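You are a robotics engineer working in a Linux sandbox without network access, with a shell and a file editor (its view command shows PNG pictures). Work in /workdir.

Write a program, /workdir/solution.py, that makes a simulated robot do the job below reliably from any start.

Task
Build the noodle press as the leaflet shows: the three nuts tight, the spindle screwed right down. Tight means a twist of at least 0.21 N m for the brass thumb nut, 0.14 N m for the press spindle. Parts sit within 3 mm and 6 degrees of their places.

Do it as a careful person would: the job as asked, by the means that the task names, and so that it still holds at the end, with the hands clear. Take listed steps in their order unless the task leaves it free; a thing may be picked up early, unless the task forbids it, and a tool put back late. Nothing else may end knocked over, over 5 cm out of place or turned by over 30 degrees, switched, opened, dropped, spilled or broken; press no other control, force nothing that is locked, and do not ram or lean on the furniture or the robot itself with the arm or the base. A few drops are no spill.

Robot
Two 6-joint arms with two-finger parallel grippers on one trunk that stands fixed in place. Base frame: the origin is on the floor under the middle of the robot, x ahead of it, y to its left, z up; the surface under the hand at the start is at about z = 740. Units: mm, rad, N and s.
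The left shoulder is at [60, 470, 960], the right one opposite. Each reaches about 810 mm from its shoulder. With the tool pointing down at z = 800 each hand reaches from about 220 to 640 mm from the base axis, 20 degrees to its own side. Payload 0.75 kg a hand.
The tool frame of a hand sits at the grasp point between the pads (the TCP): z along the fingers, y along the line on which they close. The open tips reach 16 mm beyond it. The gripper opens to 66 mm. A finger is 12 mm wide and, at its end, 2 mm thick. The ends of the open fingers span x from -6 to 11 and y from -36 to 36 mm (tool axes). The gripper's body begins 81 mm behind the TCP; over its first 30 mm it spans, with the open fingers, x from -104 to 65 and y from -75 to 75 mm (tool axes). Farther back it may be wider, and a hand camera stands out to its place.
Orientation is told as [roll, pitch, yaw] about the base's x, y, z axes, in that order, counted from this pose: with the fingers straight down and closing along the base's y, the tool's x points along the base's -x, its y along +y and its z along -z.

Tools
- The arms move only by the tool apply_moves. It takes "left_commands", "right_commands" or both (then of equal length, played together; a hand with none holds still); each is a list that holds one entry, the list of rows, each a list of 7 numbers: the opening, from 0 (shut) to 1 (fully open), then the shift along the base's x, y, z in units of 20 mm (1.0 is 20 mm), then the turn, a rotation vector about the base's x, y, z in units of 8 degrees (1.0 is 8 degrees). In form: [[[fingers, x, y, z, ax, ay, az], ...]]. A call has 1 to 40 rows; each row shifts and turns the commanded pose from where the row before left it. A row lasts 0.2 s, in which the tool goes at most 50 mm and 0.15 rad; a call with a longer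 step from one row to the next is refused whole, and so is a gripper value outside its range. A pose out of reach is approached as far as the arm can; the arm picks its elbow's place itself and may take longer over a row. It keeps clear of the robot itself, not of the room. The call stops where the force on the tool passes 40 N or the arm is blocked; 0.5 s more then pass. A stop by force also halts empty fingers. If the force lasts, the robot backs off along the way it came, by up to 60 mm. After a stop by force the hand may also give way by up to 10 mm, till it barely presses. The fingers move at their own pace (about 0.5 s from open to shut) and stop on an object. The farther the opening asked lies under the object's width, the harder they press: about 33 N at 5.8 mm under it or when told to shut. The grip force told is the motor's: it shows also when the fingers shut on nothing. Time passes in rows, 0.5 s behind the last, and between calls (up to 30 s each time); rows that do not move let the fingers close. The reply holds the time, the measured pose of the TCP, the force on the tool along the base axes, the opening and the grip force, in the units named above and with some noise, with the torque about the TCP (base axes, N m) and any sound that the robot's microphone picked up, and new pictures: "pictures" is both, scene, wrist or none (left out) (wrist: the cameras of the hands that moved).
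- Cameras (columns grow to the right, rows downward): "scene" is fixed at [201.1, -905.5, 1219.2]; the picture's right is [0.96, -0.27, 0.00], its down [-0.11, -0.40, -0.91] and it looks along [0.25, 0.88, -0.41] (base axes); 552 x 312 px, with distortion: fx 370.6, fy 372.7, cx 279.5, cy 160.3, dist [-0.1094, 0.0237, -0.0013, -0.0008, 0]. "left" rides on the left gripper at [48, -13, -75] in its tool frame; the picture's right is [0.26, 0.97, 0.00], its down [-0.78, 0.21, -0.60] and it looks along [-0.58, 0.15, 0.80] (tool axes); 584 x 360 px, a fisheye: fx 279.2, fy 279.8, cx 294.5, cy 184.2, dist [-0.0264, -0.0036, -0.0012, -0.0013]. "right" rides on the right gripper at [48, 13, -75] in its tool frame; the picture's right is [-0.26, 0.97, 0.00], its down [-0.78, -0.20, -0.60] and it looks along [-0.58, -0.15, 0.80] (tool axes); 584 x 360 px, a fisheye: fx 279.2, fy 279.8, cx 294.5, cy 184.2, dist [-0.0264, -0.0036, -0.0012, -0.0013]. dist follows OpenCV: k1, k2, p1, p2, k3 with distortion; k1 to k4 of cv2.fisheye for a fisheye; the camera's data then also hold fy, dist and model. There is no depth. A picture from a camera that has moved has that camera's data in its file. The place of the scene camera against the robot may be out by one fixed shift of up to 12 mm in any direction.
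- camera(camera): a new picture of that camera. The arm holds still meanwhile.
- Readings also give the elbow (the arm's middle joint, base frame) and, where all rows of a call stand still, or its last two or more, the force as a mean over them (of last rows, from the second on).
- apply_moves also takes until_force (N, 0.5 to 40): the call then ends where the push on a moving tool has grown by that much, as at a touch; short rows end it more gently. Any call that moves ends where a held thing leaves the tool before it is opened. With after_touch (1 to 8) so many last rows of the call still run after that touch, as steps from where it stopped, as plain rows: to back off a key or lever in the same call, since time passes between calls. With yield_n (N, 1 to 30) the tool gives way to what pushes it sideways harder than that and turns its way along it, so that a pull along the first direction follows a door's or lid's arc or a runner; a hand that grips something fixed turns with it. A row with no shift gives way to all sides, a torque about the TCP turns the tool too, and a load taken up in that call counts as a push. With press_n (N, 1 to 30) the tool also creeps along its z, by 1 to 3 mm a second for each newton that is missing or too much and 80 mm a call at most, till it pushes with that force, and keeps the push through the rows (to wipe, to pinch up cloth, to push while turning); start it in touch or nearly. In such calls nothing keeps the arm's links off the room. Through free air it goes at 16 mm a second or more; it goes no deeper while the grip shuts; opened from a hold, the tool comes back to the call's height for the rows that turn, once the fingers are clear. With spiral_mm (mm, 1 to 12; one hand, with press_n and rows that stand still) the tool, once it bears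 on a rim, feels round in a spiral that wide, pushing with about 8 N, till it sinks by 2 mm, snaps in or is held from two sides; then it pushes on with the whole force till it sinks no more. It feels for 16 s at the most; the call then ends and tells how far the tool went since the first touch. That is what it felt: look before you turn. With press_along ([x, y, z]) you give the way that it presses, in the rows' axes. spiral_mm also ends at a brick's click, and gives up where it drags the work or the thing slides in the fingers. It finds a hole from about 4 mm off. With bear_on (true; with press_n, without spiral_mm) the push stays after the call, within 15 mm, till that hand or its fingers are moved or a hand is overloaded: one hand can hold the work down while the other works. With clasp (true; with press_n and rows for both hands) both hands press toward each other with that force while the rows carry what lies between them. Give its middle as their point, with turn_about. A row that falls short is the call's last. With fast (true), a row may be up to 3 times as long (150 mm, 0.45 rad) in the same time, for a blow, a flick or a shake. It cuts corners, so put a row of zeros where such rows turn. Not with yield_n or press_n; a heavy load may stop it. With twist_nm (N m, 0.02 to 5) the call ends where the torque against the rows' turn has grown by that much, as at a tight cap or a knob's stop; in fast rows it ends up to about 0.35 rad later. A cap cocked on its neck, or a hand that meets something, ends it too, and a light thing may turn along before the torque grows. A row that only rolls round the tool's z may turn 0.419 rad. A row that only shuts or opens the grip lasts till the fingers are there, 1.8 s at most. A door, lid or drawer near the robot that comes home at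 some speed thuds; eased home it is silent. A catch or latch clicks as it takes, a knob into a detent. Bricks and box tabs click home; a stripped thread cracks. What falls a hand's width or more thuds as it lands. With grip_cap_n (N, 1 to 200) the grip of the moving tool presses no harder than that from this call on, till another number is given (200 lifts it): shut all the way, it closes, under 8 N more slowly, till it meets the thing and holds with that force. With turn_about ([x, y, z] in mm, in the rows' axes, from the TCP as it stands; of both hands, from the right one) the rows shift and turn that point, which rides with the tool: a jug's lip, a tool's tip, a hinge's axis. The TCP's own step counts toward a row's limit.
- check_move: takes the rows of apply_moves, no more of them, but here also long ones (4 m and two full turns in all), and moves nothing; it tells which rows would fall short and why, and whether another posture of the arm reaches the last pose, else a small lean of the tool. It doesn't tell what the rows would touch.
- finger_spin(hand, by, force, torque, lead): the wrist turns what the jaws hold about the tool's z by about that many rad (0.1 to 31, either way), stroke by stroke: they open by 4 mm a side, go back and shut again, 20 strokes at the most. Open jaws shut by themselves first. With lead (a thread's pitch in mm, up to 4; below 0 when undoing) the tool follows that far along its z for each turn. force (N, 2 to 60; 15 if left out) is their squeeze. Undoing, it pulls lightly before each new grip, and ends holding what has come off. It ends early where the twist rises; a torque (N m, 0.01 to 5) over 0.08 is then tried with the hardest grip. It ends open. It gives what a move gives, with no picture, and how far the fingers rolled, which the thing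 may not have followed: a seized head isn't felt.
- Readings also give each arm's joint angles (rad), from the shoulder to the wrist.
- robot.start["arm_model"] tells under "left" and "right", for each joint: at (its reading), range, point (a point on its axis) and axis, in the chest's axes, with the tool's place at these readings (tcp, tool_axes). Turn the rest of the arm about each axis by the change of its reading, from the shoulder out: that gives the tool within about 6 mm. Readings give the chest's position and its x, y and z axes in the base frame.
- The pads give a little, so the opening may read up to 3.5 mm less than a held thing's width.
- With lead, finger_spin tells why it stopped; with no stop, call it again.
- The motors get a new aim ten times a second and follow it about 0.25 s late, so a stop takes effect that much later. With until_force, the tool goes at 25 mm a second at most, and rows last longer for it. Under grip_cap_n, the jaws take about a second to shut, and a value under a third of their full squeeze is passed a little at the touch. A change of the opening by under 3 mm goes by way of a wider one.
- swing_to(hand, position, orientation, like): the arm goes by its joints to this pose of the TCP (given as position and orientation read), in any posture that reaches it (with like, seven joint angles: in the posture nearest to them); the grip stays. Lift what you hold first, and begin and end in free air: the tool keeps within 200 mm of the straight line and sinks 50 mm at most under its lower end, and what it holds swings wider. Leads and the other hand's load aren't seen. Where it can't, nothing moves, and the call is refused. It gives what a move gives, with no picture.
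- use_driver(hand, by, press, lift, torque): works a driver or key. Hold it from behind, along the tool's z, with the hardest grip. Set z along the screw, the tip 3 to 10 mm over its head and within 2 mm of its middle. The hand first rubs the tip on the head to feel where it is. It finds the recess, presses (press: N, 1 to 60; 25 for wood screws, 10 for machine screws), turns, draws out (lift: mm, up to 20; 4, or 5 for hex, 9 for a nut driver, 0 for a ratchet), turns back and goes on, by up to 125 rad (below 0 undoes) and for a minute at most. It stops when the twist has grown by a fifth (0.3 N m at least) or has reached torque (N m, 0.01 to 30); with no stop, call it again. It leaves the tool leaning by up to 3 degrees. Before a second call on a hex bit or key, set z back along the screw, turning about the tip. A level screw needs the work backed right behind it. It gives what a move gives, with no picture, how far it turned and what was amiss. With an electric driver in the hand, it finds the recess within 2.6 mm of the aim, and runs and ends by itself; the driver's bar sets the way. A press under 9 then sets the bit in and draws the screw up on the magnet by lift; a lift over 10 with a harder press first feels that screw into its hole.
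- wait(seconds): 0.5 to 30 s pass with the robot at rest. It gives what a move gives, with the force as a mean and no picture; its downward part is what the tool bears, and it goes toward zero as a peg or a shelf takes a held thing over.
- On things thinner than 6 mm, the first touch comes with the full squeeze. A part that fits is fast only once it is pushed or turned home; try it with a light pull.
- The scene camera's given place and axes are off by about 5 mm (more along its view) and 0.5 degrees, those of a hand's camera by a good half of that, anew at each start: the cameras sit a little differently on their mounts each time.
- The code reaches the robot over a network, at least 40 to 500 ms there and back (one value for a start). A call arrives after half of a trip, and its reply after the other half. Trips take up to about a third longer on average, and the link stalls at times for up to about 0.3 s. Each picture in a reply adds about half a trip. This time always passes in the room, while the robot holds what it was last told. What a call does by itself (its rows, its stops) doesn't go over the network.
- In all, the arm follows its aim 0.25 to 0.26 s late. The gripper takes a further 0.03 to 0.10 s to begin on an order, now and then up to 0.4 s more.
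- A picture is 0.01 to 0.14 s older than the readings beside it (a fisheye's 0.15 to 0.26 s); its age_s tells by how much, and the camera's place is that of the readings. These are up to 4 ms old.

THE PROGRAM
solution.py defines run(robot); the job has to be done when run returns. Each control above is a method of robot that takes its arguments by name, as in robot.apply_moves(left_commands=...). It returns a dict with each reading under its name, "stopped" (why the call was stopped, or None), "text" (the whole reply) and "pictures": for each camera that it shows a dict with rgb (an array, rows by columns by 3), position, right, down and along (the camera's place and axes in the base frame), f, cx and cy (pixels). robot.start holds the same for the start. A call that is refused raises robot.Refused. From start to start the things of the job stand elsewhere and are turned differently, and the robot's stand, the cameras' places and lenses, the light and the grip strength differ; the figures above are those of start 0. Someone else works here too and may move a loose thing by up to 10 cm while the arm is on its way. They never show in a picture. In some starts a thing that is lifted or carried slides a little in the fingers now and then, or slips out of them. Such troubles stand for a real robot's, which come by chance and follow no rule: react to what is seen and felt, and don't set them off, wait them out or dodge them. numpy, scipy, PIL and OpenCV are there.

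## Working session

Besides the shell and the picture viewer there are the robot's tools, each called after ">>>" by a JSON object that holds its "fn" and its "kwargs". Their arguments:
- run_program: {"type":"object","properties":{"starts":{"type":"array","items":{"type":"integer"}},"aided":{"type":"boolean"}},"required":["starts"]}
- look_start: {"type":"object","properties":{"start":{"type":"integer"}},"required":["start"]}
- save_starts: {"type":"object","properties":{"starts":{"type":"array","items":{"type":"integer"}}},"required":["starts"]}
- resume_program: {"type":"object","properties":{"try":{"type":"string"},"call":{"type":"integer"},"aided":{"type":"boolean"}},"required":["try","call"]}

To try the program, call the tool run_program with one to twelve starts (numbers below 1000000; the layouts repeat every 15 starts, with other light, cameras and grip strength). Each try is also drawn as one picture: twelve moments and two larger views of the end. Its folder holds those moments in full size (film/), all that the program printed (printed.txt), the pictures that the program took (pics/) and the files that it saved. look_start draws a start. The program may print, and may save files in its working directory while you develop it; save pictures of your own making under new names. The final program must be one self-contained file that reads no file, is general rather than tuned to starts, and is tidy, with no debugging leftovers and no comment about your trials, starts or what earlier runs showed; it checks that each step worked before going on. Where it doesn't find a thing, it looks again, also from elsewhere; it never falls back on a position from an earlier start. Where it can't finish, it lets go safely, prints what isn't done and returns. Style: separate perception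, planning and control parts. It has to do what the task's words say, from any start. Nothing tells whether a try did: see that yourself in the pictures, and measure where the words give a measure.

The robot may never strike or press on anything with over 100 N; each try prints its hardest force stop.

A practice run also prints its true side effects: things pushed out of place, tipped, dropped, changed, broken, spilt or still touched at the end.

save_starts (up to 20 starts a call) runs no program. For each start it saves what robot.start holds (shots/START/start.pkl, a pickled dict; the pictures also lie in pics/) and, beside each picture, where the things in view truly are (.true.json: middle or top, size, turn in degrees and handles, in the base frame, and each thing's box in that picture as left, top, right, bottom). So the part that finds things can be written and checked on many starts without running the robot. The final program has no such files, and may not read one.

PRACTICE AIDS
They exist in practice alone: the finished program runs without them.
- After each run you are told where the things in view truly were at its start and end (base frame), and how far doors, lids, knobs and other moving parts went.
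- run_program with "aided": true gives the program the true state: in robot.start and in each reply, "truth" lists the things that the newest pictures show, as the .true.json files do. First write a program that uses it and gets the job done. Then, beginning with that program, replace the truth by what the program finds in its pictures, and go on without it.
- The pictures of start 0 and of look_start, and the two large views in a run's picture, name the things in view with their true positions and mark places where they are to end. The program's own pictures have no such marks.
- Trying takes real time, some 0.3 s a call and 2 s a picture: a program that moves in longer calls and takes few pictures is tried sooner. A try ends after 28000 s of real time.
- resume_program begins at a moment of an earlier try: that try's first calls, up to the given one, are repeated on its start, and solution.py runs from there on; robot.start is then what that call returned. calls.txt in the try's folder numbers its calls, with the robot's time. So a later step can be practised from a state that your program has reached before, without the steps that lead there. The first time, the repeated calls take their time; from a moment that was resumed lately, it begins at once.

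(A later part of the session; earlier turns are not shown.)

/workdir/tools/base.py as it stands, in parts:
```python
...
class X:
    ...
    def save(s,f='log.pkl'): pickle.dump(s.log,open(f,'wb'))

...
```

View /workdir/runs/027_start157/film.png

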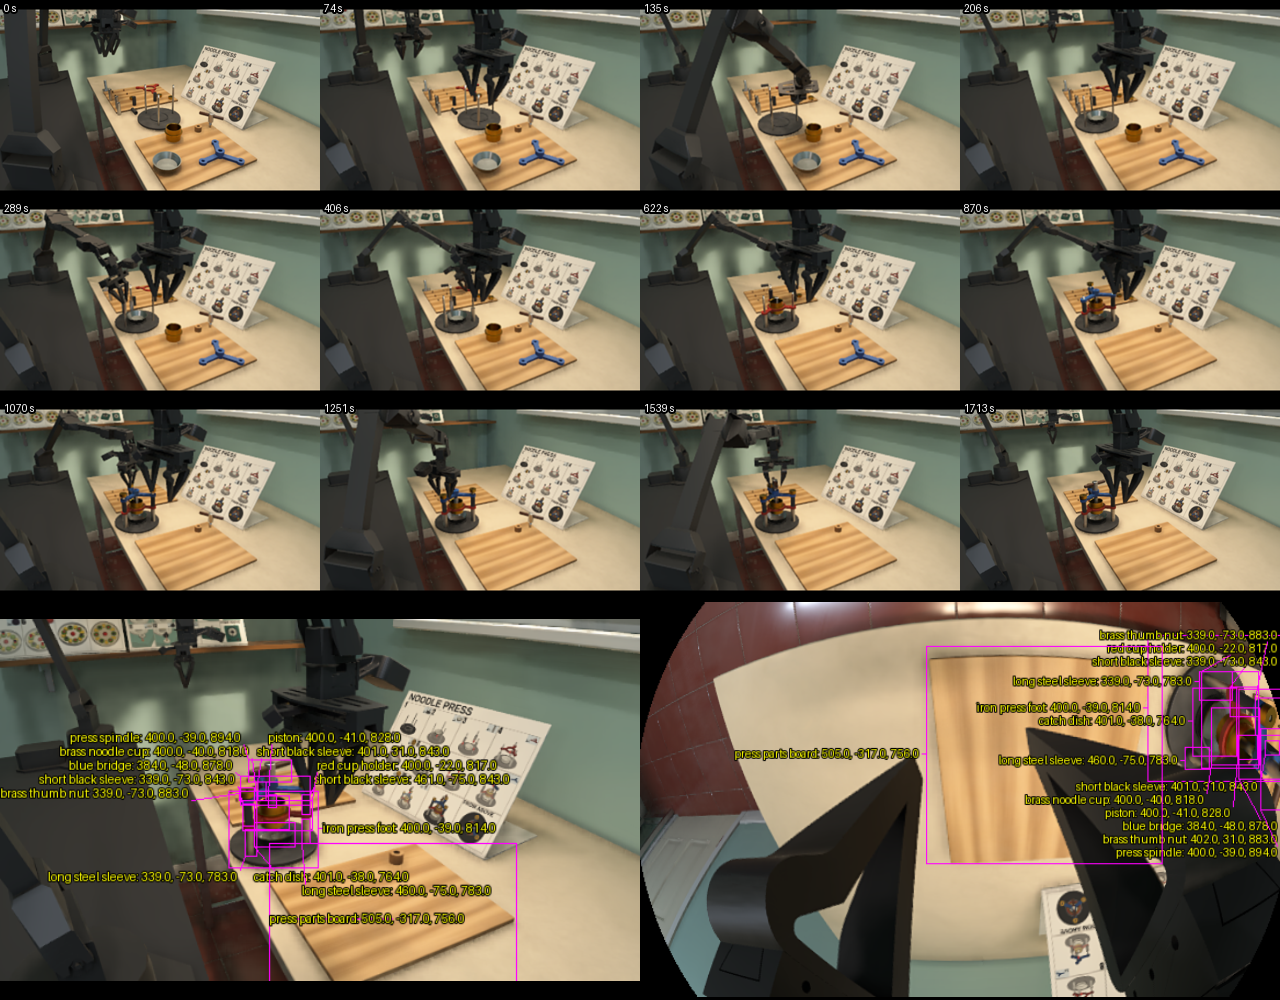

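```bash
cd /workdir && for s in 154 157 158; do echo $s; ls runs/027_start$s/pics/*.png | xargs -n1 basename | sed 's/.png//' | tail -n +22 | tr '\n' ' '; echo; done; tail -42 runs/027_start157/calls.txt | tr '\n' ';'
```

```text
154
037_left 044_left 052_left 056_right 071_right 073_right 087_right 090_right 092_right 101_right 103_right 109_right 111_right 118_right 122_right 126_left 131_left 135_left 140_left 151_left 154_left 159_left 164_left 174_left 176_left 184_left 191_left 194_right 202_right 205_right 212_right 222_right 225_left 237_left 239_left 241_left 243_left 247_left 255_left 262_left 269_left 273_right 276_right 281_right 283_right 290_right 296_right 299_left 305_left 308_left 310_left 318_left 323_left 325_left 331_left 334_left 342_left 344_left 349_left 357_left 367_left 369_left 376_left 379_left 385_left 393_left 396_right 399_right 404_right 407_right 414_right 418_right 421_left 429_left 432_left 438_left 441_left 443_left 449_left 457_left 459_left 465_left 468_left 470_left 475_left 479_left 484_left 487_left 491_right 557_right 561_left 644_left 648_right 709_right 712_right 715_right 722_right 729_right 733_right 736_right 853_right 
157
037_left 045_left 052_left 056_right 072_right 075_right 082_right 085_right 089_right 093_right 095_right 105_right 109_left 116_left 124_left 135_left 138_left 143_left 150_left 161_left 164_left 169_left 176_left 179_right 186_right 193_right 203_right 207_left 217_left 220_left 225_left 227_left 229_left 231_left 234_left 241_left 248_left 252_right 257_right 259_right 265_right 271_right 274_left 282_left 284_left 290_left 296_left 299_left 306_left 312_left 319_left 321_left 328_left 334_left 341_left 344_left 350_left 352_left 354_left 356_left 359_left 367_left 373_left 377_right 385_right 391_right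 399_right 401_right 406_right 412_right 417_right 420_left 425_left 432_left 435_left 438_left 444_left 451_left 454_left 456_left 464_left 471_left 474_left 480_right 482_right 484_right 486_right 489_left 586_left 590_right 661_right 663_right 733_right 736_right 745_right 748_right 754_right 758_right 761_right 870_right 
158
037_right 050_right 053_right 061_right 063_right 071_right 074_right 078_left 084_left 090_left 102_left 105_left 111_left 119_left 130_left 133_left 140_left 145_left 149_right 157_right 160_right 164_right 179_right 182_left 193_left 199_left 209_left 213_right 218_right 220_right 227_right 233_right 237_left 244_left 246_left 253_left 258_left 261_left 267_left 273_left 280_left 283_left 290_left 295_left 299_right 304_right 309_right 316_right 320_left 325_left 330_left 334_right 342_right 348_right 355_right 357_right 362_right 368_right 372_right 375_left 381_left 387_left 390_left 392_left 398_left 401_left 404_left 407_left 417_left 419_left 421_left 423_left 427_left 436_left 441_left 444_right 451_right 457_right 460_right 463_left 537_left 541_right 610_right 612_right 684_right 686_right 691_right 697_right 702_right 704_right 806_right 
772 1634.8 s apply_moves;773 1635.6 s apply_moves;774 1637.9 s apply_moves;775 1638.7 s apply_moves;776 1639.7 s apply_moves;777 1643.8 s apply_moves;778 1646.0 s apply_moves;779 1648.2 s apply_moves;780 1650.4 s apply_moves;781 1651.4 s apply_moves;782 1652.2 s apply_moves;783 1654.5 s apply_moves;784 1655.3 s apply_moves;785 1656.4 s apply_moves;786 1660.4 s apply_moves;787 1662.6 s apply_moves;788 1664.8 s apply_moves;789 1665.8 s apply_moves;790 1666.6 s apply_moves;791 1668.8 s apply_moves;792 1669.6 s apply_moves;793 1670.6 s apply_moves;794 1674.6 s apply_moves;795 1676.9 s apply_moves;796 1679.1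 s apply_moves;797 1681.3 s apply_moves;798 1682.3 s apply_moves;799 1683.1 s apply_moves;800 1685.2 s apply_moves;801 1686.0 s apply_moves;802 1687.0 s apply_moves;803 1691.1 s apply_moves;804 1693.4 s apply_moves;805 1695.6 s apply_moves;806 1697.8 s apply_moves;807 1699.2 s apply_moves;808 1700.2 s apply_moves;809 1701.8 s apply_moves;810 1702.8 s apply_moves;811 1704.8 s apply_moves;812 1704.9 s camera;813 1713.0 s apply_moves;
```

```bash
cd /workdir; md5sum solution.py bak/solution_027.py; ls runs | tail -30; grep -n "def tighten" -A75 src/60_job.py
```

```text
021e30c540a2a970697be8a8e0fcec70  solution.py
021e30c540a2a970697be8a8e0fcec70  bak/solution_027.py
024_start130
024_start131
024_start132
024_start133
024_start134
025_start135
025_start136
025_start137
025_start138
025_start139
025_start140
025_start141
025_start142
025_start143
025_start144
025_start145
025_start146
026_start121
027_start147
027_start148
027_start149
027_start150
027_start151
027_start152
027_start153
027_start154
027_start155
027_start156
027_start157
027_start158
394:    def tighten(self, arm, thread):
395-        """Winds on a little at a time while the grip holds; returns the twist that the screw bore, beyond the wrist's own friction."""
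396-        arm.go(arm.rows_roll(0.06), hold=3)
397-        friction, twist = max(arm.twist, 0.0), 0.0
398-        if arm.close_on(thread.width):
399-            while twist < AIMED_TWIST and arm.roll > 0.3 - ROLL_LIMIT and arm.width > thread.width - 2.8:
400-                arm.go(arm.rows_roll(np.clip(0.6 * (AIMED_TWIST - twist), 0.04, 0.15), 0.08), hold=3)
401-                twist = max(twist, arm.twist - friction)
402-        return twist
403-
404-    # ---------------------------------------------------------------- the order of things
405-
406-    def next_step(self):
407-        """Does the next piece of the job."""
408-        scene, planner = self.scene, self.planner
409-        for step in STEPS:
410-            seats = planner.open_seats(step)
411-            slack = [part for part in scene.mounted(step.kind) if step.kind in THREADS and part not in self.tight]
412-            if seats or slack:
413-                break
414-        if scene.missing and self.surveys < 3 or seats and not any(part.kind is step.kind for part in scene.loose):
415-            self.focus, scene.refuted = None, []
416-            raise Setback("not found: " + ", ".join(kind.name for kind in scene.missing))
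417-        drag = next_drag(planner, np.inf if self.drags else 720.0)
418-        carry = clearing_carry(planner, drag) if drag else planner.next_carry(step) if seats else None
419-        if carry:
420-            self.carry_out(carry)
421-        elif drag:
422-            self.draw_foot(drag)
423-        else:
424-            self.screw(slack[0])
425-
426-    def free_hand(self, arm):
427-        """Empties a hand after a setback and lifts it clear."""
428-        part = arm.load
429-        arm.rewind()
430-        held = part and arm.width > 1.0
431-        self.burdened += bool(held)
432-        if held and self.burdened < 4:
433-            part.T, width = arm.tool @ arm.in_hand, arm.width
434-            self.set_down(arm, self.planner.spot_for_load(arm.hand, part, Grip(inverse(arm.in_hand), width, 0)), width)
435-        elif not arm.parked:
436-            if held:
437-                arm.feel_down(carried(arm.tool @ arm.in_hand, part.kind.hull)[:, 2].min() - TABLE_Z + 5)
438-            if part:
439-                self.scene.loose.remove(part)
440-                arm.load, self.focus = None, arm.tool[:3, 3] * [1, 1, 0] + Z * BOARD_Z
441-            arm.set_opening(max(arm.opening, arm.width + 10))
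442-            lifted = raised(arm.calibration, arm.goal, 40)
443-            arm.go(arm.rows_along(arm.path_through([arm.goal if lifted is None else lifted])))
444-
445-    def recover(self):
446-        """Empties the hands and looks anew, first at the place of the trouble, then everywhere."""
447-        if self.scene:
448-            for arm in self.arms.values():
449-                self.free_hand(arm)
450-        focus, self.focus, self.burdened = self.focus, None, 0
451-        if focus is not None:
452-            self.scene.review(self.glance(focus), self.planner.likely_places(), focus, 190.0)
453-        if focus is None or self.scene.missing:
454-            self.survey()
455-        for (step, seat), part in itertools.product(self.planner.next_seats(), list(self.scene.loose)):
456-            self.adopt(part, step, seat)
457-
458-    def undone(self):
459-        mounted = self.scene.foot.riders if self.scene else []
460-        return ["%s a %s" % (verb, kind.name) for verb, kinds, done in (("place", PARTS, mounted), ("tighten", THREADS, self.tight))
461-                for kind in kinds for _ in range(kind.count - sum(part.kind is kind for part in done))]
462-
463-    def run(self):
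464-        """Works on till the job is done, or till it has not got any further for a long while."""
465-        action, least, patience = self.recover, np.inf, PATIENCE
466-        while self.undone() and patience:
467-            try:
468-                action()
469-                action = self.next_step
```

```bash
cd /workdir; cat runs/027_start157/printed.txt; sed -n 795,830p runs/027_start157/calls.txt; ls runs/027_start157 runs/027_start157/pics | head -150
```

```text
The left hand has set a short black sleeve aside.
The right hand has put a catch dish in its place.
The left hand has put a long steel sleeve in its place.
The left hand has put a long steel sleeve in its place.
The left hand has set a long steel sleeve aside.
The right hand has put a long steel sleeve in its place.
The left hand has put a red cup holder in its place.
The right hand has put a brass cup in its place.
The left hand has put a piston in its place.
The left hand has put a short black sleeve in its place.
The left hand has put a short black sleeve in its place.
Setback: a pose lies out of reach
The left hand has set a short black sleeve aside.
The right hand has put a short black sleeve in its place.
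The right hand has put a blue bridge in its place.
The left hand has put a brass thumb nut in its place.
The left hand has put a brass thumb nut in its place.
Setback: the brass thumb nut does not sit in its place
A brass thumb nut is home, tightened with 0.32 N m.
A brass thumb nut is home, tightened with 0.36 N m.
A brass thumb nut is home, tightened with 0.33 N m.
The right hand has put a press spindle in its place.
A press spindle is home, tightened with 1.93 N m.
The noodle press is built.
795 1676.9 s apply_moves
796 1679.1 s apply_moves
797 1681.3 s apply_moves
798 1682.3 s apply_moves
799 1683.1 s apply_moves
800 1685.2 s apply_moves
801 1686.0 s apply_moves
802 1687.0 s apply_moves
803 1691.1 s apply_moves
804 1693.4 s apply_moves
805 1695.6 s apply_moves
806 1697.8 s apply_moves
807 1699.2 s apply_moves
808 1700.2 s apply_moves
809 1701.8 s apply_moves
810 1702.8 s apply_moves
811 1704.8 s apply_moves
812 1704.9 s camera
813 1713.0 s apply_moves
runs/027_start157:
calls.txt
film
film.png
pics
printed.txt
solution.py

runs/027_start157/pics:
000_left.json
000_left.png
000_right.json
000_right.png
000_scene.json
000_scene.png
002_left.json
002_left.png
003_right.json
003_right.png
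006_left.json
006_left.png
007_right.json
007_right.png
009_left.json
009_left.png
010_right.json
010_right.png
013_left.json
013_left.png
014_right.json
014_right.png
017_left.json
017_left.png
018_right.json
018_right.png
021_left.json
021_left.png
022_right.json
022_right.png
024_left.json
024_left.png
025_right.json
025_right.png
028_left.json
028_left.png
029_right.json
029_right.png
031_left.json
031_left.png
032_right.json
032_right.png
037_left.json
037_left.png
045_left.json
045_left.png
052_left.json
052_left.png
056_right.json
056_right.png
072_right.json
072_right.png
075_right.json
075_right.png
082_right.json
082_right.png
085_right.json
085_right.png
089_right.json
089_right.png
093_right.json
093_right.png
095_right.json
095_right.png
105_right.json
105_right.png
109_left.json
109_left.png
116_left.json
116_left.png
124_left.json
124_left.png
135_left.json
135_left.png
138_left.json
138_left.png
143_left.json
143_left.png
150_left.json
150_left.png
161_left.json
161_left.png
164_left.json
164_left.png
169_left.json
169_left.png
176_left.json
176_left.png
179_right.json
179_right.png
186_right.json
186_right.png
193_right.json
193_right.png
203_right.json
203_right.png
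207_left.json
207_left.png
217_left.json
217_left.png
220_left.json
220_left.png
225_left.json
225_left.png
227_left.json
227_left.png
229_left.json
229_left.png
231_left.json
231_left.png
234_left.json
234_left.png
241_left.json
241_left.png
248_left.json
248_left.png
252_right.json
252_right.png
257_right.json
257_right.png
259_right.json
259_right.png
265_right.json
265_right.png
271_right.json
271_right.png
274_left.json
274_left.png
282_left.json
282_left.png
284_left.json
284_left.png
290_left.json
290_left.png
296_left.json
296_left.png
299_left.json
299_left.png
306_left.json
306_left.png
312_left.json
```

```bash
cd /workdir; sed -n 300,403p src/60_job.py; ls runs/027_start157/pics | grep png | tail -12
```

```text
        expected = (foot.T @ rod)[:3, 3]
        arm.settle(self.rows_to(arm, shifted(drag.tool, rise)), rounds=1)
        self.find_foot_in(arm.look())
        pin = (foot.T @ rod)[:3, 3]
        tool = shifted(drag.tool, (pin - expected) * [1, 1, 0])
        arm.settle(arm.rows_line(shifted(tool, rise)), tolerance=1.5, rounds=2)
        arm.go(arm.rows_line(tool), hold=2)
        arm.set_opening(0)
        held = arm.width > 3
        moved = self.pull(arm, tool, drag.shift) if held else np.zeros(3)
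        arm.set_opening(40.0)
        arm.go(arm.rows_line(shifted(arm.aim, rise)), hold=2)
        turn = trailed(foot.T[:2, 3], pin[:2], moved[None, :2])[1][0]
        if self.scene.follow_foot(arm.look(), rod, pin + moved, turn) < FAINTLY_SEEN or not held:
            raise Setback("the press foot did not follow the hand")

    def pull(self, arm, tool, shift):
        """Draws a held rod along, leading it by as much as the soft arm lags; returns how far it came."""
        moved, lag = np.zeros(3), np.zeros(3)
        for _ in range(9):
            if (shift - moved) @ unit(shift) < 5:
                break
            stretch = unit(shift - moved) * min(40.0, length(shift - moved))
            arm.go(arm.rows_line(shifted(tool, moved + stretch + lag), pace=7), hold=2)
            moved, lag = (arm.tool - tool)[:3, 3] * [1, 1, 0], -arm.miss[3:] * [1, 1, 0]
            lag = unit(lag) * min(length(lag), DRAG_LAG)
        arm.go(arm.rows_line(shifted(tool, moved)) + arm.rows_dither())
        return moved

    # ---------------------------------------------------------------- screwing

    def sight_screw(self, arm, part):
        """Looks at a nut or the spindle; returns how far it still is above its home."""
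        view, foot, home = arm.look(), self.scene.foot, THREADS[part.kind].home
        self.find_foot_in(view)
        local = inverse(foot.T) @ part.T
        lowest = foot.T @ shifted(local, Z * (home - local[2, 3]))
        if self.scene.track_screw(view, part, lowest) < FAINTLY_SEEN:
            foot.riders.remove(part)
            raise Setback("the %s is not on its thread" % part.kind.name)
        return (inverse(foot.T) @ part.T)[2, 3] - home

    def screw(self, part):
        """Turns a nut or the spindle home and tightens it."""
        thread = THREADS[part.kind]
        hand, tool = self.planner.turning_pose(part, thread)
        arm = self.call_up(hand, thread.opening)
        self.focus = self.scene.foot.middle
        arm.settle(self.rows_to(arm, hover_over(tool, part)), rounds=1)
        left = self.sight_screw(arm, part)
        for _ in range(3):
            tool = self.planner.turning_pose(part, thread, [hand])[1]
            arm.settle(arm.rows_along(arm.path_through([arm.calibration.joints(hover_over(tool, part))])), tolerance=1.0)
            self.straddle(arm, arm.rows_line(tool, pace=8))
            twist = self.tighten(arm, thread) if self.turn_home(arm, thread, left) else 0.0
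            self.withdraw(arm, thread.opening, part)
            left = self.sight_screw(arm, part)
            if left < 3.2 and twist >= thread.tight + TWIST_DOUBT:
                print("A %s is home, tightened with %.2f N m." % (part.kind.name, twist))
                self.tight.append(part)
                return
        self.scene.foot.riders.remove(part)
        self.scene.loose.append(part)
        raise Setback("the %s does not go home" % part.kind.name)

    def straddle(self, arm, rows):
        """Brings the open fingers round a screw's head."""
        arm.go(rows + [arm.row()] + arm.rows_rest())
        if length(arm.miss[3:5]) > 3.0 or abs(arm.miss[5]) > 2.8:
            arm.nestle(3)

    def turn_home(self, arm, thread, left):
        """Turns stroke by stroke till the twist rises, and tells whether it did; ends with open fingers at a stroke's start."""
        met = False
        while not met and left > -5 and arm.close_on(thread.width):
            first, goal, trim = arm.roll, arm.goal, arm.trim
            stroke = first + ROLL_LIMIT - 0.1
            free = min(stroke, max(0.0, left - 1.5) / thread.pitch * TURN)
            arm.go(arm.rows_line(shifted(arm.aim, -Z * (6.0 if left > 7 else 3.0))))
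            rows = (arm.rows_roll(free) if free else []) + (arm.rows_roll(stroke - free, 0.2) if free < stroke else [])
            stopped = play({arm: rows}, twist_nm=thread.stop)
            if stopped and "torque" not in stopped:
                raise Setback("the %s arm was %s" % (arm.hand, stopped))
            met, arm.goal, arm.trim = bool(stopped), np.r_[goal[:5], arm.goal[5]], trim
            sink = (first - arm.roll) / TURN * thread.pitch
            arm.go(arm.rows_rest())
            arm.set_opening(thread.opening)
            back = (ROLL_LIMIT - 0.1 - arm.roll) // thread.period * thread.period
            lift = thread.lift * (back > 0)
            rows = arm.rows_line(shifted(arm.aim, Z * (lift - min(sink, max(left, 0.0)))), pace=12) + arm.rows_rest() + arm.rows_roll(-back)
            self.straddle(arm, rows + (arm.rows_line(shifted(arm.aim, -Z * lift), pace=12) if lift else []))
            left -= sink
        return met

    def tighten(self, arm, thread):
        """Winds on a little at a time while the grip holds; returns the twist that the screw bore, beyond the wrist's own friction."""
        arm.go(arm.rows_roll(0.06), hold=3)
        friction, twist = max(arm.twist, 0.0), 0.0
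        if arm.close_on(thread.width):
            while twist < AIMED_TWIST and arm.roll > 0.3 - ROLL_LIMIT and arm.width > thread.width - 2.8:
                arm.go(arm.rows_roll(np.clip(0.6 * (AIMED_TWIST - twist), 0.04, 0.15), 0.08), hold=3)
                twist = max(twist, arm.twist - friction)
        return twist

586_left.png
590_right.png
661_right.png
663_right.png
733_right.png
736_right.png
745_right.png
748_right.png
754_right.png
758_right.png
761_right.png
870_right.png
```

```bash
cd /workdir; python - <<'E'
from PIL import Image
def sheet(items,out):
    ims=[Image.open(f'runs/{r}/pics/{n}.png').convert('RGB') for r,n in items]
    W=584;H=360
    cols=3;rows=(len(ims)+2)//3
    s=Image.new('RGB',(W*cols,H*rows))
    for i,im in enumerate(ims): s.paste(im,((i%cols)*W,(i//cols)*H))
    s.save(out)
sheet([('027_start157',n) for n in ['590_right','661_right','663_right','733_right','761_right','812_right']if __import__('os').path.exists(f'runs/027_start157/pics/{n}.png')],'/tmp/s157.png')
sheet([('027_start154',n) for n in ['151_left','174_left','222_right']]+[('027_start158',n) for n in ['102_left','130_left','179_right']],'/tmp/s154.png')
E
grep -h "spindle is home" runs/027*/printed.txt runs/025*/printed.txt; ls runs/024_start12*/trace.txt; grep -h tighten runs/024_start1*/trace.txt runs/026*/trace.txt | tail -70 | cut -c1-260
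```

```text
A press spindle is home, tightened with 0.34 N m.
A press spindle is home, tightened with 0.42 N m.
A press spindle is home, tightened with 0.35 N m.
A press spindle is home, tightened with 0.62 N m.
A press spindle is home, tightened with 0.58 N m.
A press spindle is home, tightened with 0.46 N m.
A press spindle is home, tightened with 0.68 N m.
A press spindle is home, tightened with 0.37 N m.
A press spindle is home, tightened with 0.57 N m.
A press spindle is home, tightened with 0.36 N m.
A press spindle is home, tightened with 1.93 N m.
A press spindle is home, tightened with 0.52 N m.
A press spindle is home, tightened with 0.45 N m.
A press spindle is home, tightened with 0.41 N m.
A press spindle is home, tightened with 0.39 N m.
A press spindle is home, tightened with 0.81 N m.
A press spindle is home, tightened with 0.34 N m.
A press spindle is home, tightened with 0.34 N m.
A press spindle is home, tightened with 0.45 N m.
A press spindle is home, tightened with 0.34 N m.
A press spindle is home, tightened with 0.39 N m.
A press spindle is home, tightened with 0.47 N m.
A press spindle is home, tightened with 0.33 N m.
A press spindle is home, tightened with 0.45 N m.
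runs/024_start120/trace.txt
runs/024_start121/trace.txt
runs/024_start124/trace.txt
runs/024_start125/trace.txt
runs/024_start127/trace.txt
runs/024_start128/trace.txt
runs/024_start129/trace.txt
 449 1073.6    tighten 0.36 2.67:0.04:48.1 2.67:0.09:27.8 2.53:0.26:28.1 2.46:0.24:28.1 2.41:0.17:27.8 2.35:0.18:27.8 2.28:0.09:27.4 2.23:0.23:27.4 2.17:0.28:27.4 2.13:0.31:27.4 2.09:0.40:27.4 miss (-1.9,0.2,4.0)(-0.5,1.0,1.2)
 522 1242.9    tighten 0.35 2.65:0.04:48.1 2.65:0.11:27.8 2.50:0.20:27.4 2.41:0.33:27.4 2.37:0.32:27.4 2.33:0.40:27.4 miss (0.3,3.0,0.7)(0.4,0.1,1.2)
 594 1407.8    tighten 0.33 2.67:0.03:48.5 2.67:0.01:27.8 2.53:0.13:27.4 2.41:0.19:27.4 2.31:0.31:27.4 2.27:0.30:27.4 2.23:0.32:27.4 2.19:0.33:27.4 2.16:0.35:27.4 miss (1.3,-1.0,1.4)(-0.7,0.6,0.9)
 723 1682.1    tighten 0.39 1.21:0.09:38.1 1.21:0.02:20.7 1.07:0.32:20.7 1.01:0.24:20.7 0.96:0.20:20.7 0.90:0.17:20.7 0.85:0.32:21.1 0.80:0.48:21.1 miss (3.0,-1.0,8.9)(-0.4,-0.7,1.3)
 540 1144.5    tighten 0.32 2.69:0.04:48.4 2.69:0.09:27.2 2.56:0.31:27.6 2.52:0.33:28.0 2.48:0.27:28.0 2.44:0.30:28.0 2.40:0.15:28.0 2.36:0.14:27.6 2.31:0.15:27.2 2.28:0.17:27.2 2.24:0.23:27.2 2.20:0.27:27.2 2.16:0.27:27.2 2.11:0.03:26.4 2.08:0.35:26.4 2.04:0.
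 672 1398.5    tighten 0.38 2.66:0.06:48.4 2.66:0.05:28.0 2.51:0.18:28.0 2.39:0.14:28.0 2.26:0.14:27.6 2.15:0.27:27.6 2.08:0.21:28.0 2.02:0.21:28.0 1.96:0.21:28.0 1.88:0.13:28.0 1.82:0.12:28.0 1.75:0.06:27.2 1.69:0.18:27.2 1.63:0.26:27.2 1.56:0.30:27.6 1.51:0.
 743 1545.7    tighten 0.33 2.65:0.04:48.4 2.65:-0.00:28.0 2.52:0.21:28.0 2.42:0.11:28.0 2.32:0.10:27.6 2.24:0.25:27.6 2.18:0.38:27.6 miss (-2.0,0.8,1.9)(-0.6,0.9,1.1)
 882 1809.9    tighten 0.46 -0.37:0.08:38.0 -0.37:0.12:21.2 -0.51:0.20:21.2 -0.63:0.18:21.2 -0.75:0.26:21.2 -0.84:0.26:21.2 -0.92:0.27:20.8 -0.99:0.31:20.8 -1.04:0.53:20.8 miss (-2.6,-0.1,0.3)(1.6,-0.8,1.4)
 541 1164.5    tighten 0.34 2.69:0.07:47.9 2.68:0.12:27.4 2.55:0.34:27.4 2.51:0.33:27.4 2.47:0.37:27.4 2.43:0.37:27.4 2.40:0.40:27.4 miss (-1.7,-1.0,1.0)(-0.6,0.7,1.3)
 602 1293.6    tighten 0.37 2.69:0.02:48.5 2.69:0.01:27.7 2.54:0.31:27.7 2.51:0.30:27.7 2.47:0.39:27.7 miss (-0.4,-1.5,8.8)(-0.4,-0.2,1.0)
 675 1449.2    tighten 0.33 2.70:0.05:48.5 2.70:0.02:28.1 2.56:0.16:27.4 2.43:0.26:27.1 2.37:0.27:27.1 2.31:0.31:27.1 2.27:0.38:27.1 miss (0.5,0.1,2.3)(-0.1,0.2,1.0)
 832 1745.9    tighten 0.51 -0.13:0.05:38.0 -0.13:-0.06:20.8 -0.27:0.29:20.8 -0.32:0.33:20.8 -0.35:0.28:20.8 -0.40:0.21:20.8 -0.44:0.20:20.8 -0.48:0.16:20.8 -0.52:0.21:20.8 -0.56:0.22:20.8 -0.60:0.31:20.8 -0.64:0.26:20.8 -0.68:0.32:20.8 -0.72:0.24:20.8 -0.76:0
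 516 1181.6    tighten 0.36 2.68:0.08:48.0 2.68:0.09:27.5 2.54:0.25:27.3 2.44:0.28:27.3 2.38:0.31:27.3 2.33:0.36:27.3 2.29:0.39:27.3 2.25:0.44:27.3 miss (-0.0,0.2,2.3)(-0.3,0.3,1.3)
 575 1305.3    tighten 0.33 2.70:0.05:48.4 2.70:-0.00:27.9 2.55:0.11:27.5 2.41:0.33:27.3 2.37:0.29:27.3 2.33:0.34:27.3 2.30:0.36:27.5 2.26:0.38:27.5 miss (-1.3,0.2,-0.5)(0.1,1.3,1.1)
 639 1445.5    tighten 0.35 2.71:0.05:48.2 2.70:0.14:27.3 2.56:0.31:27.3 2.52:0.33:27.3 2.49:0.40:27.3 miss (0.5,0.2,3.1)(-0.2,-0.2,1.3)
 775 1717.3    tighten 0.38 -0.05:0.05:37.8 -0.06:0.08:20.9 -0.20:0.29:20.9 -0.26:0.33:20.9 -0.29:0.26:20.9 -0.33:0.26:20.9 -0.38:0.19:20.9 -0.42:0.31:20.9 -0.46:0.43:21.1 miss (0.1,0.3,3.8)(-0.3,-0.6,1.3)
 563 1281.5    tighten 0.40 2.74:0.02:48.2 2.74:-0.01:27.7 2.60:0.17:27.3 2.49:0.25:27.3 2.45:0.31:27.3 2.40:0.41:27.3 miss (0.5,0.2,2.6)(-0.7,-0.2,0.7)
 638 1436.3    tighten 0.33 2.73:0.03:47.5 2.73:0.07:27.7 2.59:0.18:27.3 2.49:0.30:27.3 2.45:0.37:27.3 miss (-0.3,0.1,-0.8)(-0.2,0.1,1.2)
 716 1596.0    tighten 0.35 2.74:0.02:48.0 2.74:0.09:27.9 2.59:0.13:27.5 2.47:0.26:27.3 2.43:0.30:27.3 2.39:0.31:27.3 2.35:0.29:27.5 2.31:0.31:27.5 2.27:0.37:27.5 miss (-2.3,0.7,1.6)(-0.0,0.9,1.1)
 864 1894.5    tighten 0.32 -0.12:0.02:38.1 -0.11:0.04:20.9 -0.25:0.28:20.9 -0.30:0.30:20.9 -0.34:0.29:20.9 -0.38:0.34:20.9 miss (0.3,0.4,3.4)(-0.0,-0.5,0.8)
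 547 1271.9    tighten 0.36 2.74:0.08:48.3 2.74:-0.02:27.9 2.60:0.19:27.5 2.47:0.20:27.2 2.36:0.29:27.2 2.29:0.30:27.2 2.23:0.39:27.2 2.19:0.34:27.2 2.15:0.39:27.5 2.12:0.35:27.5 2.08:0.36:27.5 2.03:0.11:27.2 1.99:0.18:26.9 1.96:0.24:26.9 1.91:0.23:26.5 1.87:0
 606 1395.1    tighten 0.33 2.68:-0.00:48.3 2.68:0.10:27.5 2.55:0.23:27.2 2.50:0.30:27.2 2.46:0.33:27.2 miss (0.2,0.2,2.1)(-0.5,0.3,1.3)
 676 1536.9    tighten 0.39 2.66:0.04:48.3 2.66:0.10:27.9 2.51:0.13:27.5 2.38:0.22:27.2 2.30:0.30:27.2 2.26:0.36:27.2 2.22:0.33:27.2 2.18:0.43:27.2 miss (0.5,0.3,3.7)(0.1,0.4,1.1)
 816 1804.3    tighten 0.34 -0.26:0.05:37.7 -0.27:0.07:21.1 -0.41:0.30:21.1 -0.46:0.33:20.7 -0.49:0.32:20.7 -0.54:0.23:20.7 -0.58:0.21:20.7 -0.62:0.25:21.1 -0.65:0.40:21.1 miss (-0.7,-0.3,-0.3)(-0.7,-2.3,1.0)
 467 1035.8    tighten 0.36 2.68:0.02:48.3 2.67:0.07:27.3 2.54:0.27:27.3 2.49:0.34:27.3 2.45:0.38:27.3 miss (-0.4,0.1,2.4)(-0.1,0.2,1.3)
 537 1183.9    tighten 0.34 2.66:0.03:48.3 2.66:-0.02:27.6 2.52:0.25:27.3 2.46:0.29:27.3 2.42:0.30:27.3 2.38:0.28:27.3 2.34:0.37:27.3 miss (-0.1,-0.8,-1.9)(0.4,-0.4,1.3)
 599 1309.5    tighten 0.34 2.71:0.05:47.4 2.70:-0.03:27.3 2.56:0.26:27.3 2.50:0.33:27.3 2.46:0.34:27.3 2.42:0.39:27.3 miss (-0.0,-0.1,-0.7)(-0.1,0.4,1.3)
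 732 1556.4    tighten 0.57 0.46:0.05:38.1 0.47:0.09:21.0 0.33:0.31:21.0 0.29:0.23:20.7 0.25:0.22:20.7 0.20:0.20:21.0 0.17:0.25:21.0 0.13:0.28:21.0 0.09:0.31:21.0 0.06:0.28:20.7 0.01:0.31:21.0 -0.03:0.21:21.0 -0.07:0.25:21.0 -0.11:0.23:21.0 -0.15:0.33:21.0 -0.
 494 1104.1    tighten 0.32 2.71:0.04:48.3 2.71:-0.02:27.3 2.57:0.35:27.4 2.54:0.36:27.4 miss (0.3,-0.5,3.6)(0.0,0.2,1.2)
 562 1253.9    tighten 0.33 2.68:0.04:48.4 2.68:-0.10:28.1 2.53:0.11:27.7 2.38:0.24:27.4 2.32:0.32:27.4 2.28:0.33:27.4 2.24:0.37:27.6 miss (0.4,2.0,3.8)(0.6,-0.1,1.1)
 640 1415.7    tighten 0.34 2.66:0.04:48.4 2.65:0.03:27.9 2.52:0.29:27.9 2.48:0.25:28.0 2.43:0.25:28.1 2.39:0.19:28.1 2.35:0.21:28.1 2.31:0.22:28.0 2.27:0.20:27.9 2.23:0.16:27.7 2.19:0.09:27.4 2.15:0.23:27.4 2.11:0.29:27.3 2.08:0.31:27.3 2.03:0.38:27.4 miss (0
 789 1714.2    tighten 0.41 0.90:0.04:38.2 0.89:0.11:21.0 0.75:0.30:21.0 0.71:0.30:21.0 0.68:0.28:21.0 0.64:0.26:21.0 0.59:0.24:20.9 0.55:0.22:21.0 0.52:0.28:21.0 0.48:0.29:21.0 0.43:0.28:21.0 0.39:0.28:20.9 0.35:0.25:21.0 0.32:0.24:21.0 0.27:0.18:20.9 0.24:0.
 472 1003.6    tighten 0.35 2.69:0.06:48.3 2.69:0.15:27.9 2.54:0.12:27.9 2.39:0.15:27.3 2.26:0.32:27.5 2.22:0.34:27.5 2.18:0.20:27.7 2.15:0.25:27.9 2.10:0.26:27.9 2.06:0.21:28.1 2.02:0.21:28.1 1.98:0.19:28.1 1.93:0.10:27.9 1.91:0.12:27.9 1.86:0.07:27.7 1.82:0.
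 530 1125.2    tighten 0.34 2.68:0.01:48.3 2.68:-0.05:27.5 2.55:0.33:27.5 2.51:0.35:27.5 miss (-1.9,0.5,-0.4)(-0.3,0.3,1.3)
 595 1261.1    tighten 0.38 2.73:0.04:48.3 2.72:0.16:27.3 2.58:0.42:27.5 miss (1.2,0.5,2.4)(-0.5,0.1,0.5)
 718 1494.1    tighten 0.50 -0.15:0.06:38.0 -0.15:0.03:21.0 -0.30:0.14:21.0 -0.44:0.30:21.0 -0.48:0.32:21.0 -0.52:0.31:21.0 -0.56:0.55:21.2 miss (1.0,0.8,0.0)(0.2,-3.3,1.5)
 475 1055.3    tighten 0.34 2.74:0.07:48.2 2.74:0.06:27.9 2.59:0.14:27.6 2.45:0.26:27.3 2.37:0.38:27.4 2.33:0.37:27.4 2.29:0.41:27.4 miss (-2.8,-0.7,0.6)(-0.2,0.6,1.3)
 544 1199.8    tighten 0.32 2.72:0.04:48.4 2.72:0.09:27.3 2.58:0.34:27.3 2.54:0.36:27.3 2.50:0.37:27.4 miss (-1.0,0.1,1.1)(-0.3,0.4,1.2)
 613 1339.6    tighten 0.34 2.72:0.04:48.4 2.71:0.11:27.9 2.58:0.21:27.9 2.48:0.14:27.6 2.40:0.20:27.3 2.31:0.32:27.2 2.27:0.33:27.2 2.24:0.38:27.2 miss (0.7,0.2,0.1)(0.1,0.2,1.4)
 727 1543.3    tighten 0.45 0.10:0.04:38.0 0.10:0.13:20.8 -0.05:0.22:20.9 -0.13:0.25:20.9 -0.20:0.30:20.9 -0.24:0.32:20.9 -0.29:0.28:21.1 -0.32:0.31:20.9 -0.36:0.26:20.9 -0.40:0.33:20.9 -0.43:0.49:21.1 miss (-1.4,-0.6,2.0)(-0.5,-1.8,1.2)
 460 1105.2    tighten 0.34 2.72:0.08:48.1 2.72:0.11:27.4 2.58:0.34:27.4 2.54:0.37:27.4 2.50:0.37:27.4 2.46:0.41:27.4 miss (0.5,-0.1,2.5)(-0.7,-0.2,1.1)
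 545 1290.2    tighten 0.38 2.73:0.06:48.5 2.73:0.10:27.4 2.58:0.28:27.4 2.52:0.34:27.4 2.48:0.34:27.4 2.45:0.37:27.4 2.41:0.44:27.4 miss (1.4,0.6,3.9)(-0.1,-0.6,1.1)
 601 1412.8    tighten 0.34 2.65:0.08:48.1 2.65:0.11:27.8 2.51:0.29:27.8 2.46:0.38:27.8 2.42:0.41:27.8 miss (-0.2,0.7,-2.7)(-2.7,0.5,1.2)
 717 1644.5    tighten 0.32 -0.30:0.07:37.7 -0.30:0.04:20.7 -0.45:0.29:20.7 -0.50:0.28:20.7 -0.57:0.21:20.7 -0.63:0.23:20.7 -0.68:0.39:21.1 miss (-0.3,0.4,2.8)(-0.6,-1.9,1.4)
 481 1073.7    tighten 0.32 2.72:0.06:48.1 2.72:0.15:28.1 2.57:0.05:27.6 2.42:0.25:27.3 2.35:0.34:27.3 2.31:0.31:27.3 2.28:0.38:27.3 2.23:0.38:27.6 miss (-2.4,-0.4,3.9)(-0.4,0.1,1.2)
 562 1228.7    tighten 0.32 2.74:0.06:48.4 2.74:0.13:27.8 2.60:0.30:27.8 2.56:0.26:27.8 2.50:0.27:28.1 2.46:0.21:28.1 2.41:0.16:27.8 2.35:0.18:27.8 2.31:0.11:27.8 2.25:0.12:27.3 2.21:0.19:27.3 2.17:0.35:27.3 2.13:0.32:27.3 2.09:0.38:27.3 miss (-3.3,1.0,-0.4)(-
 632 1367.6    tighten 0.33 2.68:0.01:48.4 2.68:-0.12:27.6 2.55:0.24:27.3 2.49:0.27:27.3 2.46:0.31:27.3 2.42:0.31:27.3 2.38:0.34:27.3 miss (-0.0,0.1,-0.8)(-0.1,0.2,1.1)
 745 1562.9    tighten 0.36 0.27:0.04:38.0 0.27:0.05:20.8 0.13:0.22:20.8 0.05:0.24:20.8 -0.03:0.25:20.8 -0.09:0.31:20.8 -0.13:0.31:20.8 -0.16:0.27:20.8 -0.21:0.25:20.8 -0.25:0.27:20.8 -0.29:0.24:20.8 -0.33:0.20:20.8 -0.37:0.25:20.8 -0.41:0.40:21.1 miss (0.7,0.
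 542 1139.6    tighten 0.40 2.72:0.06:48.4 2.72:0.11:27.2 2.58:0.37:27.6 2.54:0.30:27.6 2.50:0.33:28.0 2.46:0.34:28.0 2.42:0.31:28.0 2.38:0.27:28.0 2.33:0.19:27.6 2.29:0.25:27.6 2.25:0.20:27.2 2.21:0.27:27.2 2.18:0.25:27.2 2.13:0.28:27.2 2.08:0.12:27.2 2.05:0.
 617 1287.8    tighten 0.44 2.74:0.04:48.4 2.74:0.01:28.0 2.60:0.21:28.0 2.51:0.30:28.0 2.47:0.09:27.6 2.43:0.19:27.6 2.39:0.16:27.2 2.35:0.22:27.2 2.31:0.23:27.2 2.28:0.22:27.2 2.24:0.23:27.2 2.19:0.12:26.8 2.16:0.26:26.4 2.12:0.34:26.4 2.07:0.08:26.8 2.03:0.
 689 1426.5    tighten 0.35 2.70:0.04:48.4 2.70:0.06:27.2 2.56:0.25:27.2 2.49:0.30:27.2 2.45:0.31:27.6 2.41:0.30:27.6 2.37:0.22:27.6 2.33:0.10:27.6 2.28:0.30:27.2 2.25:0.32:27.2 2.21:0.23:27.2 2.17:0.17:26.8 2.13:0.22:26.8 2.09:0.24:26.8 2.05:0.24:26.8 2.01:0.
 809 1648.8    tighten 0.41 2.32:0.06:38.0 2.31:0.17:20.8 2.18:0.22:20.8 2.08:0.31:21.2 2.05:0.28:21.2 2.00:0.34:21.2 1.97:0.46:21.2 miss (0.1,0.1,1.0)(0.0,-0.6,1.2)
```

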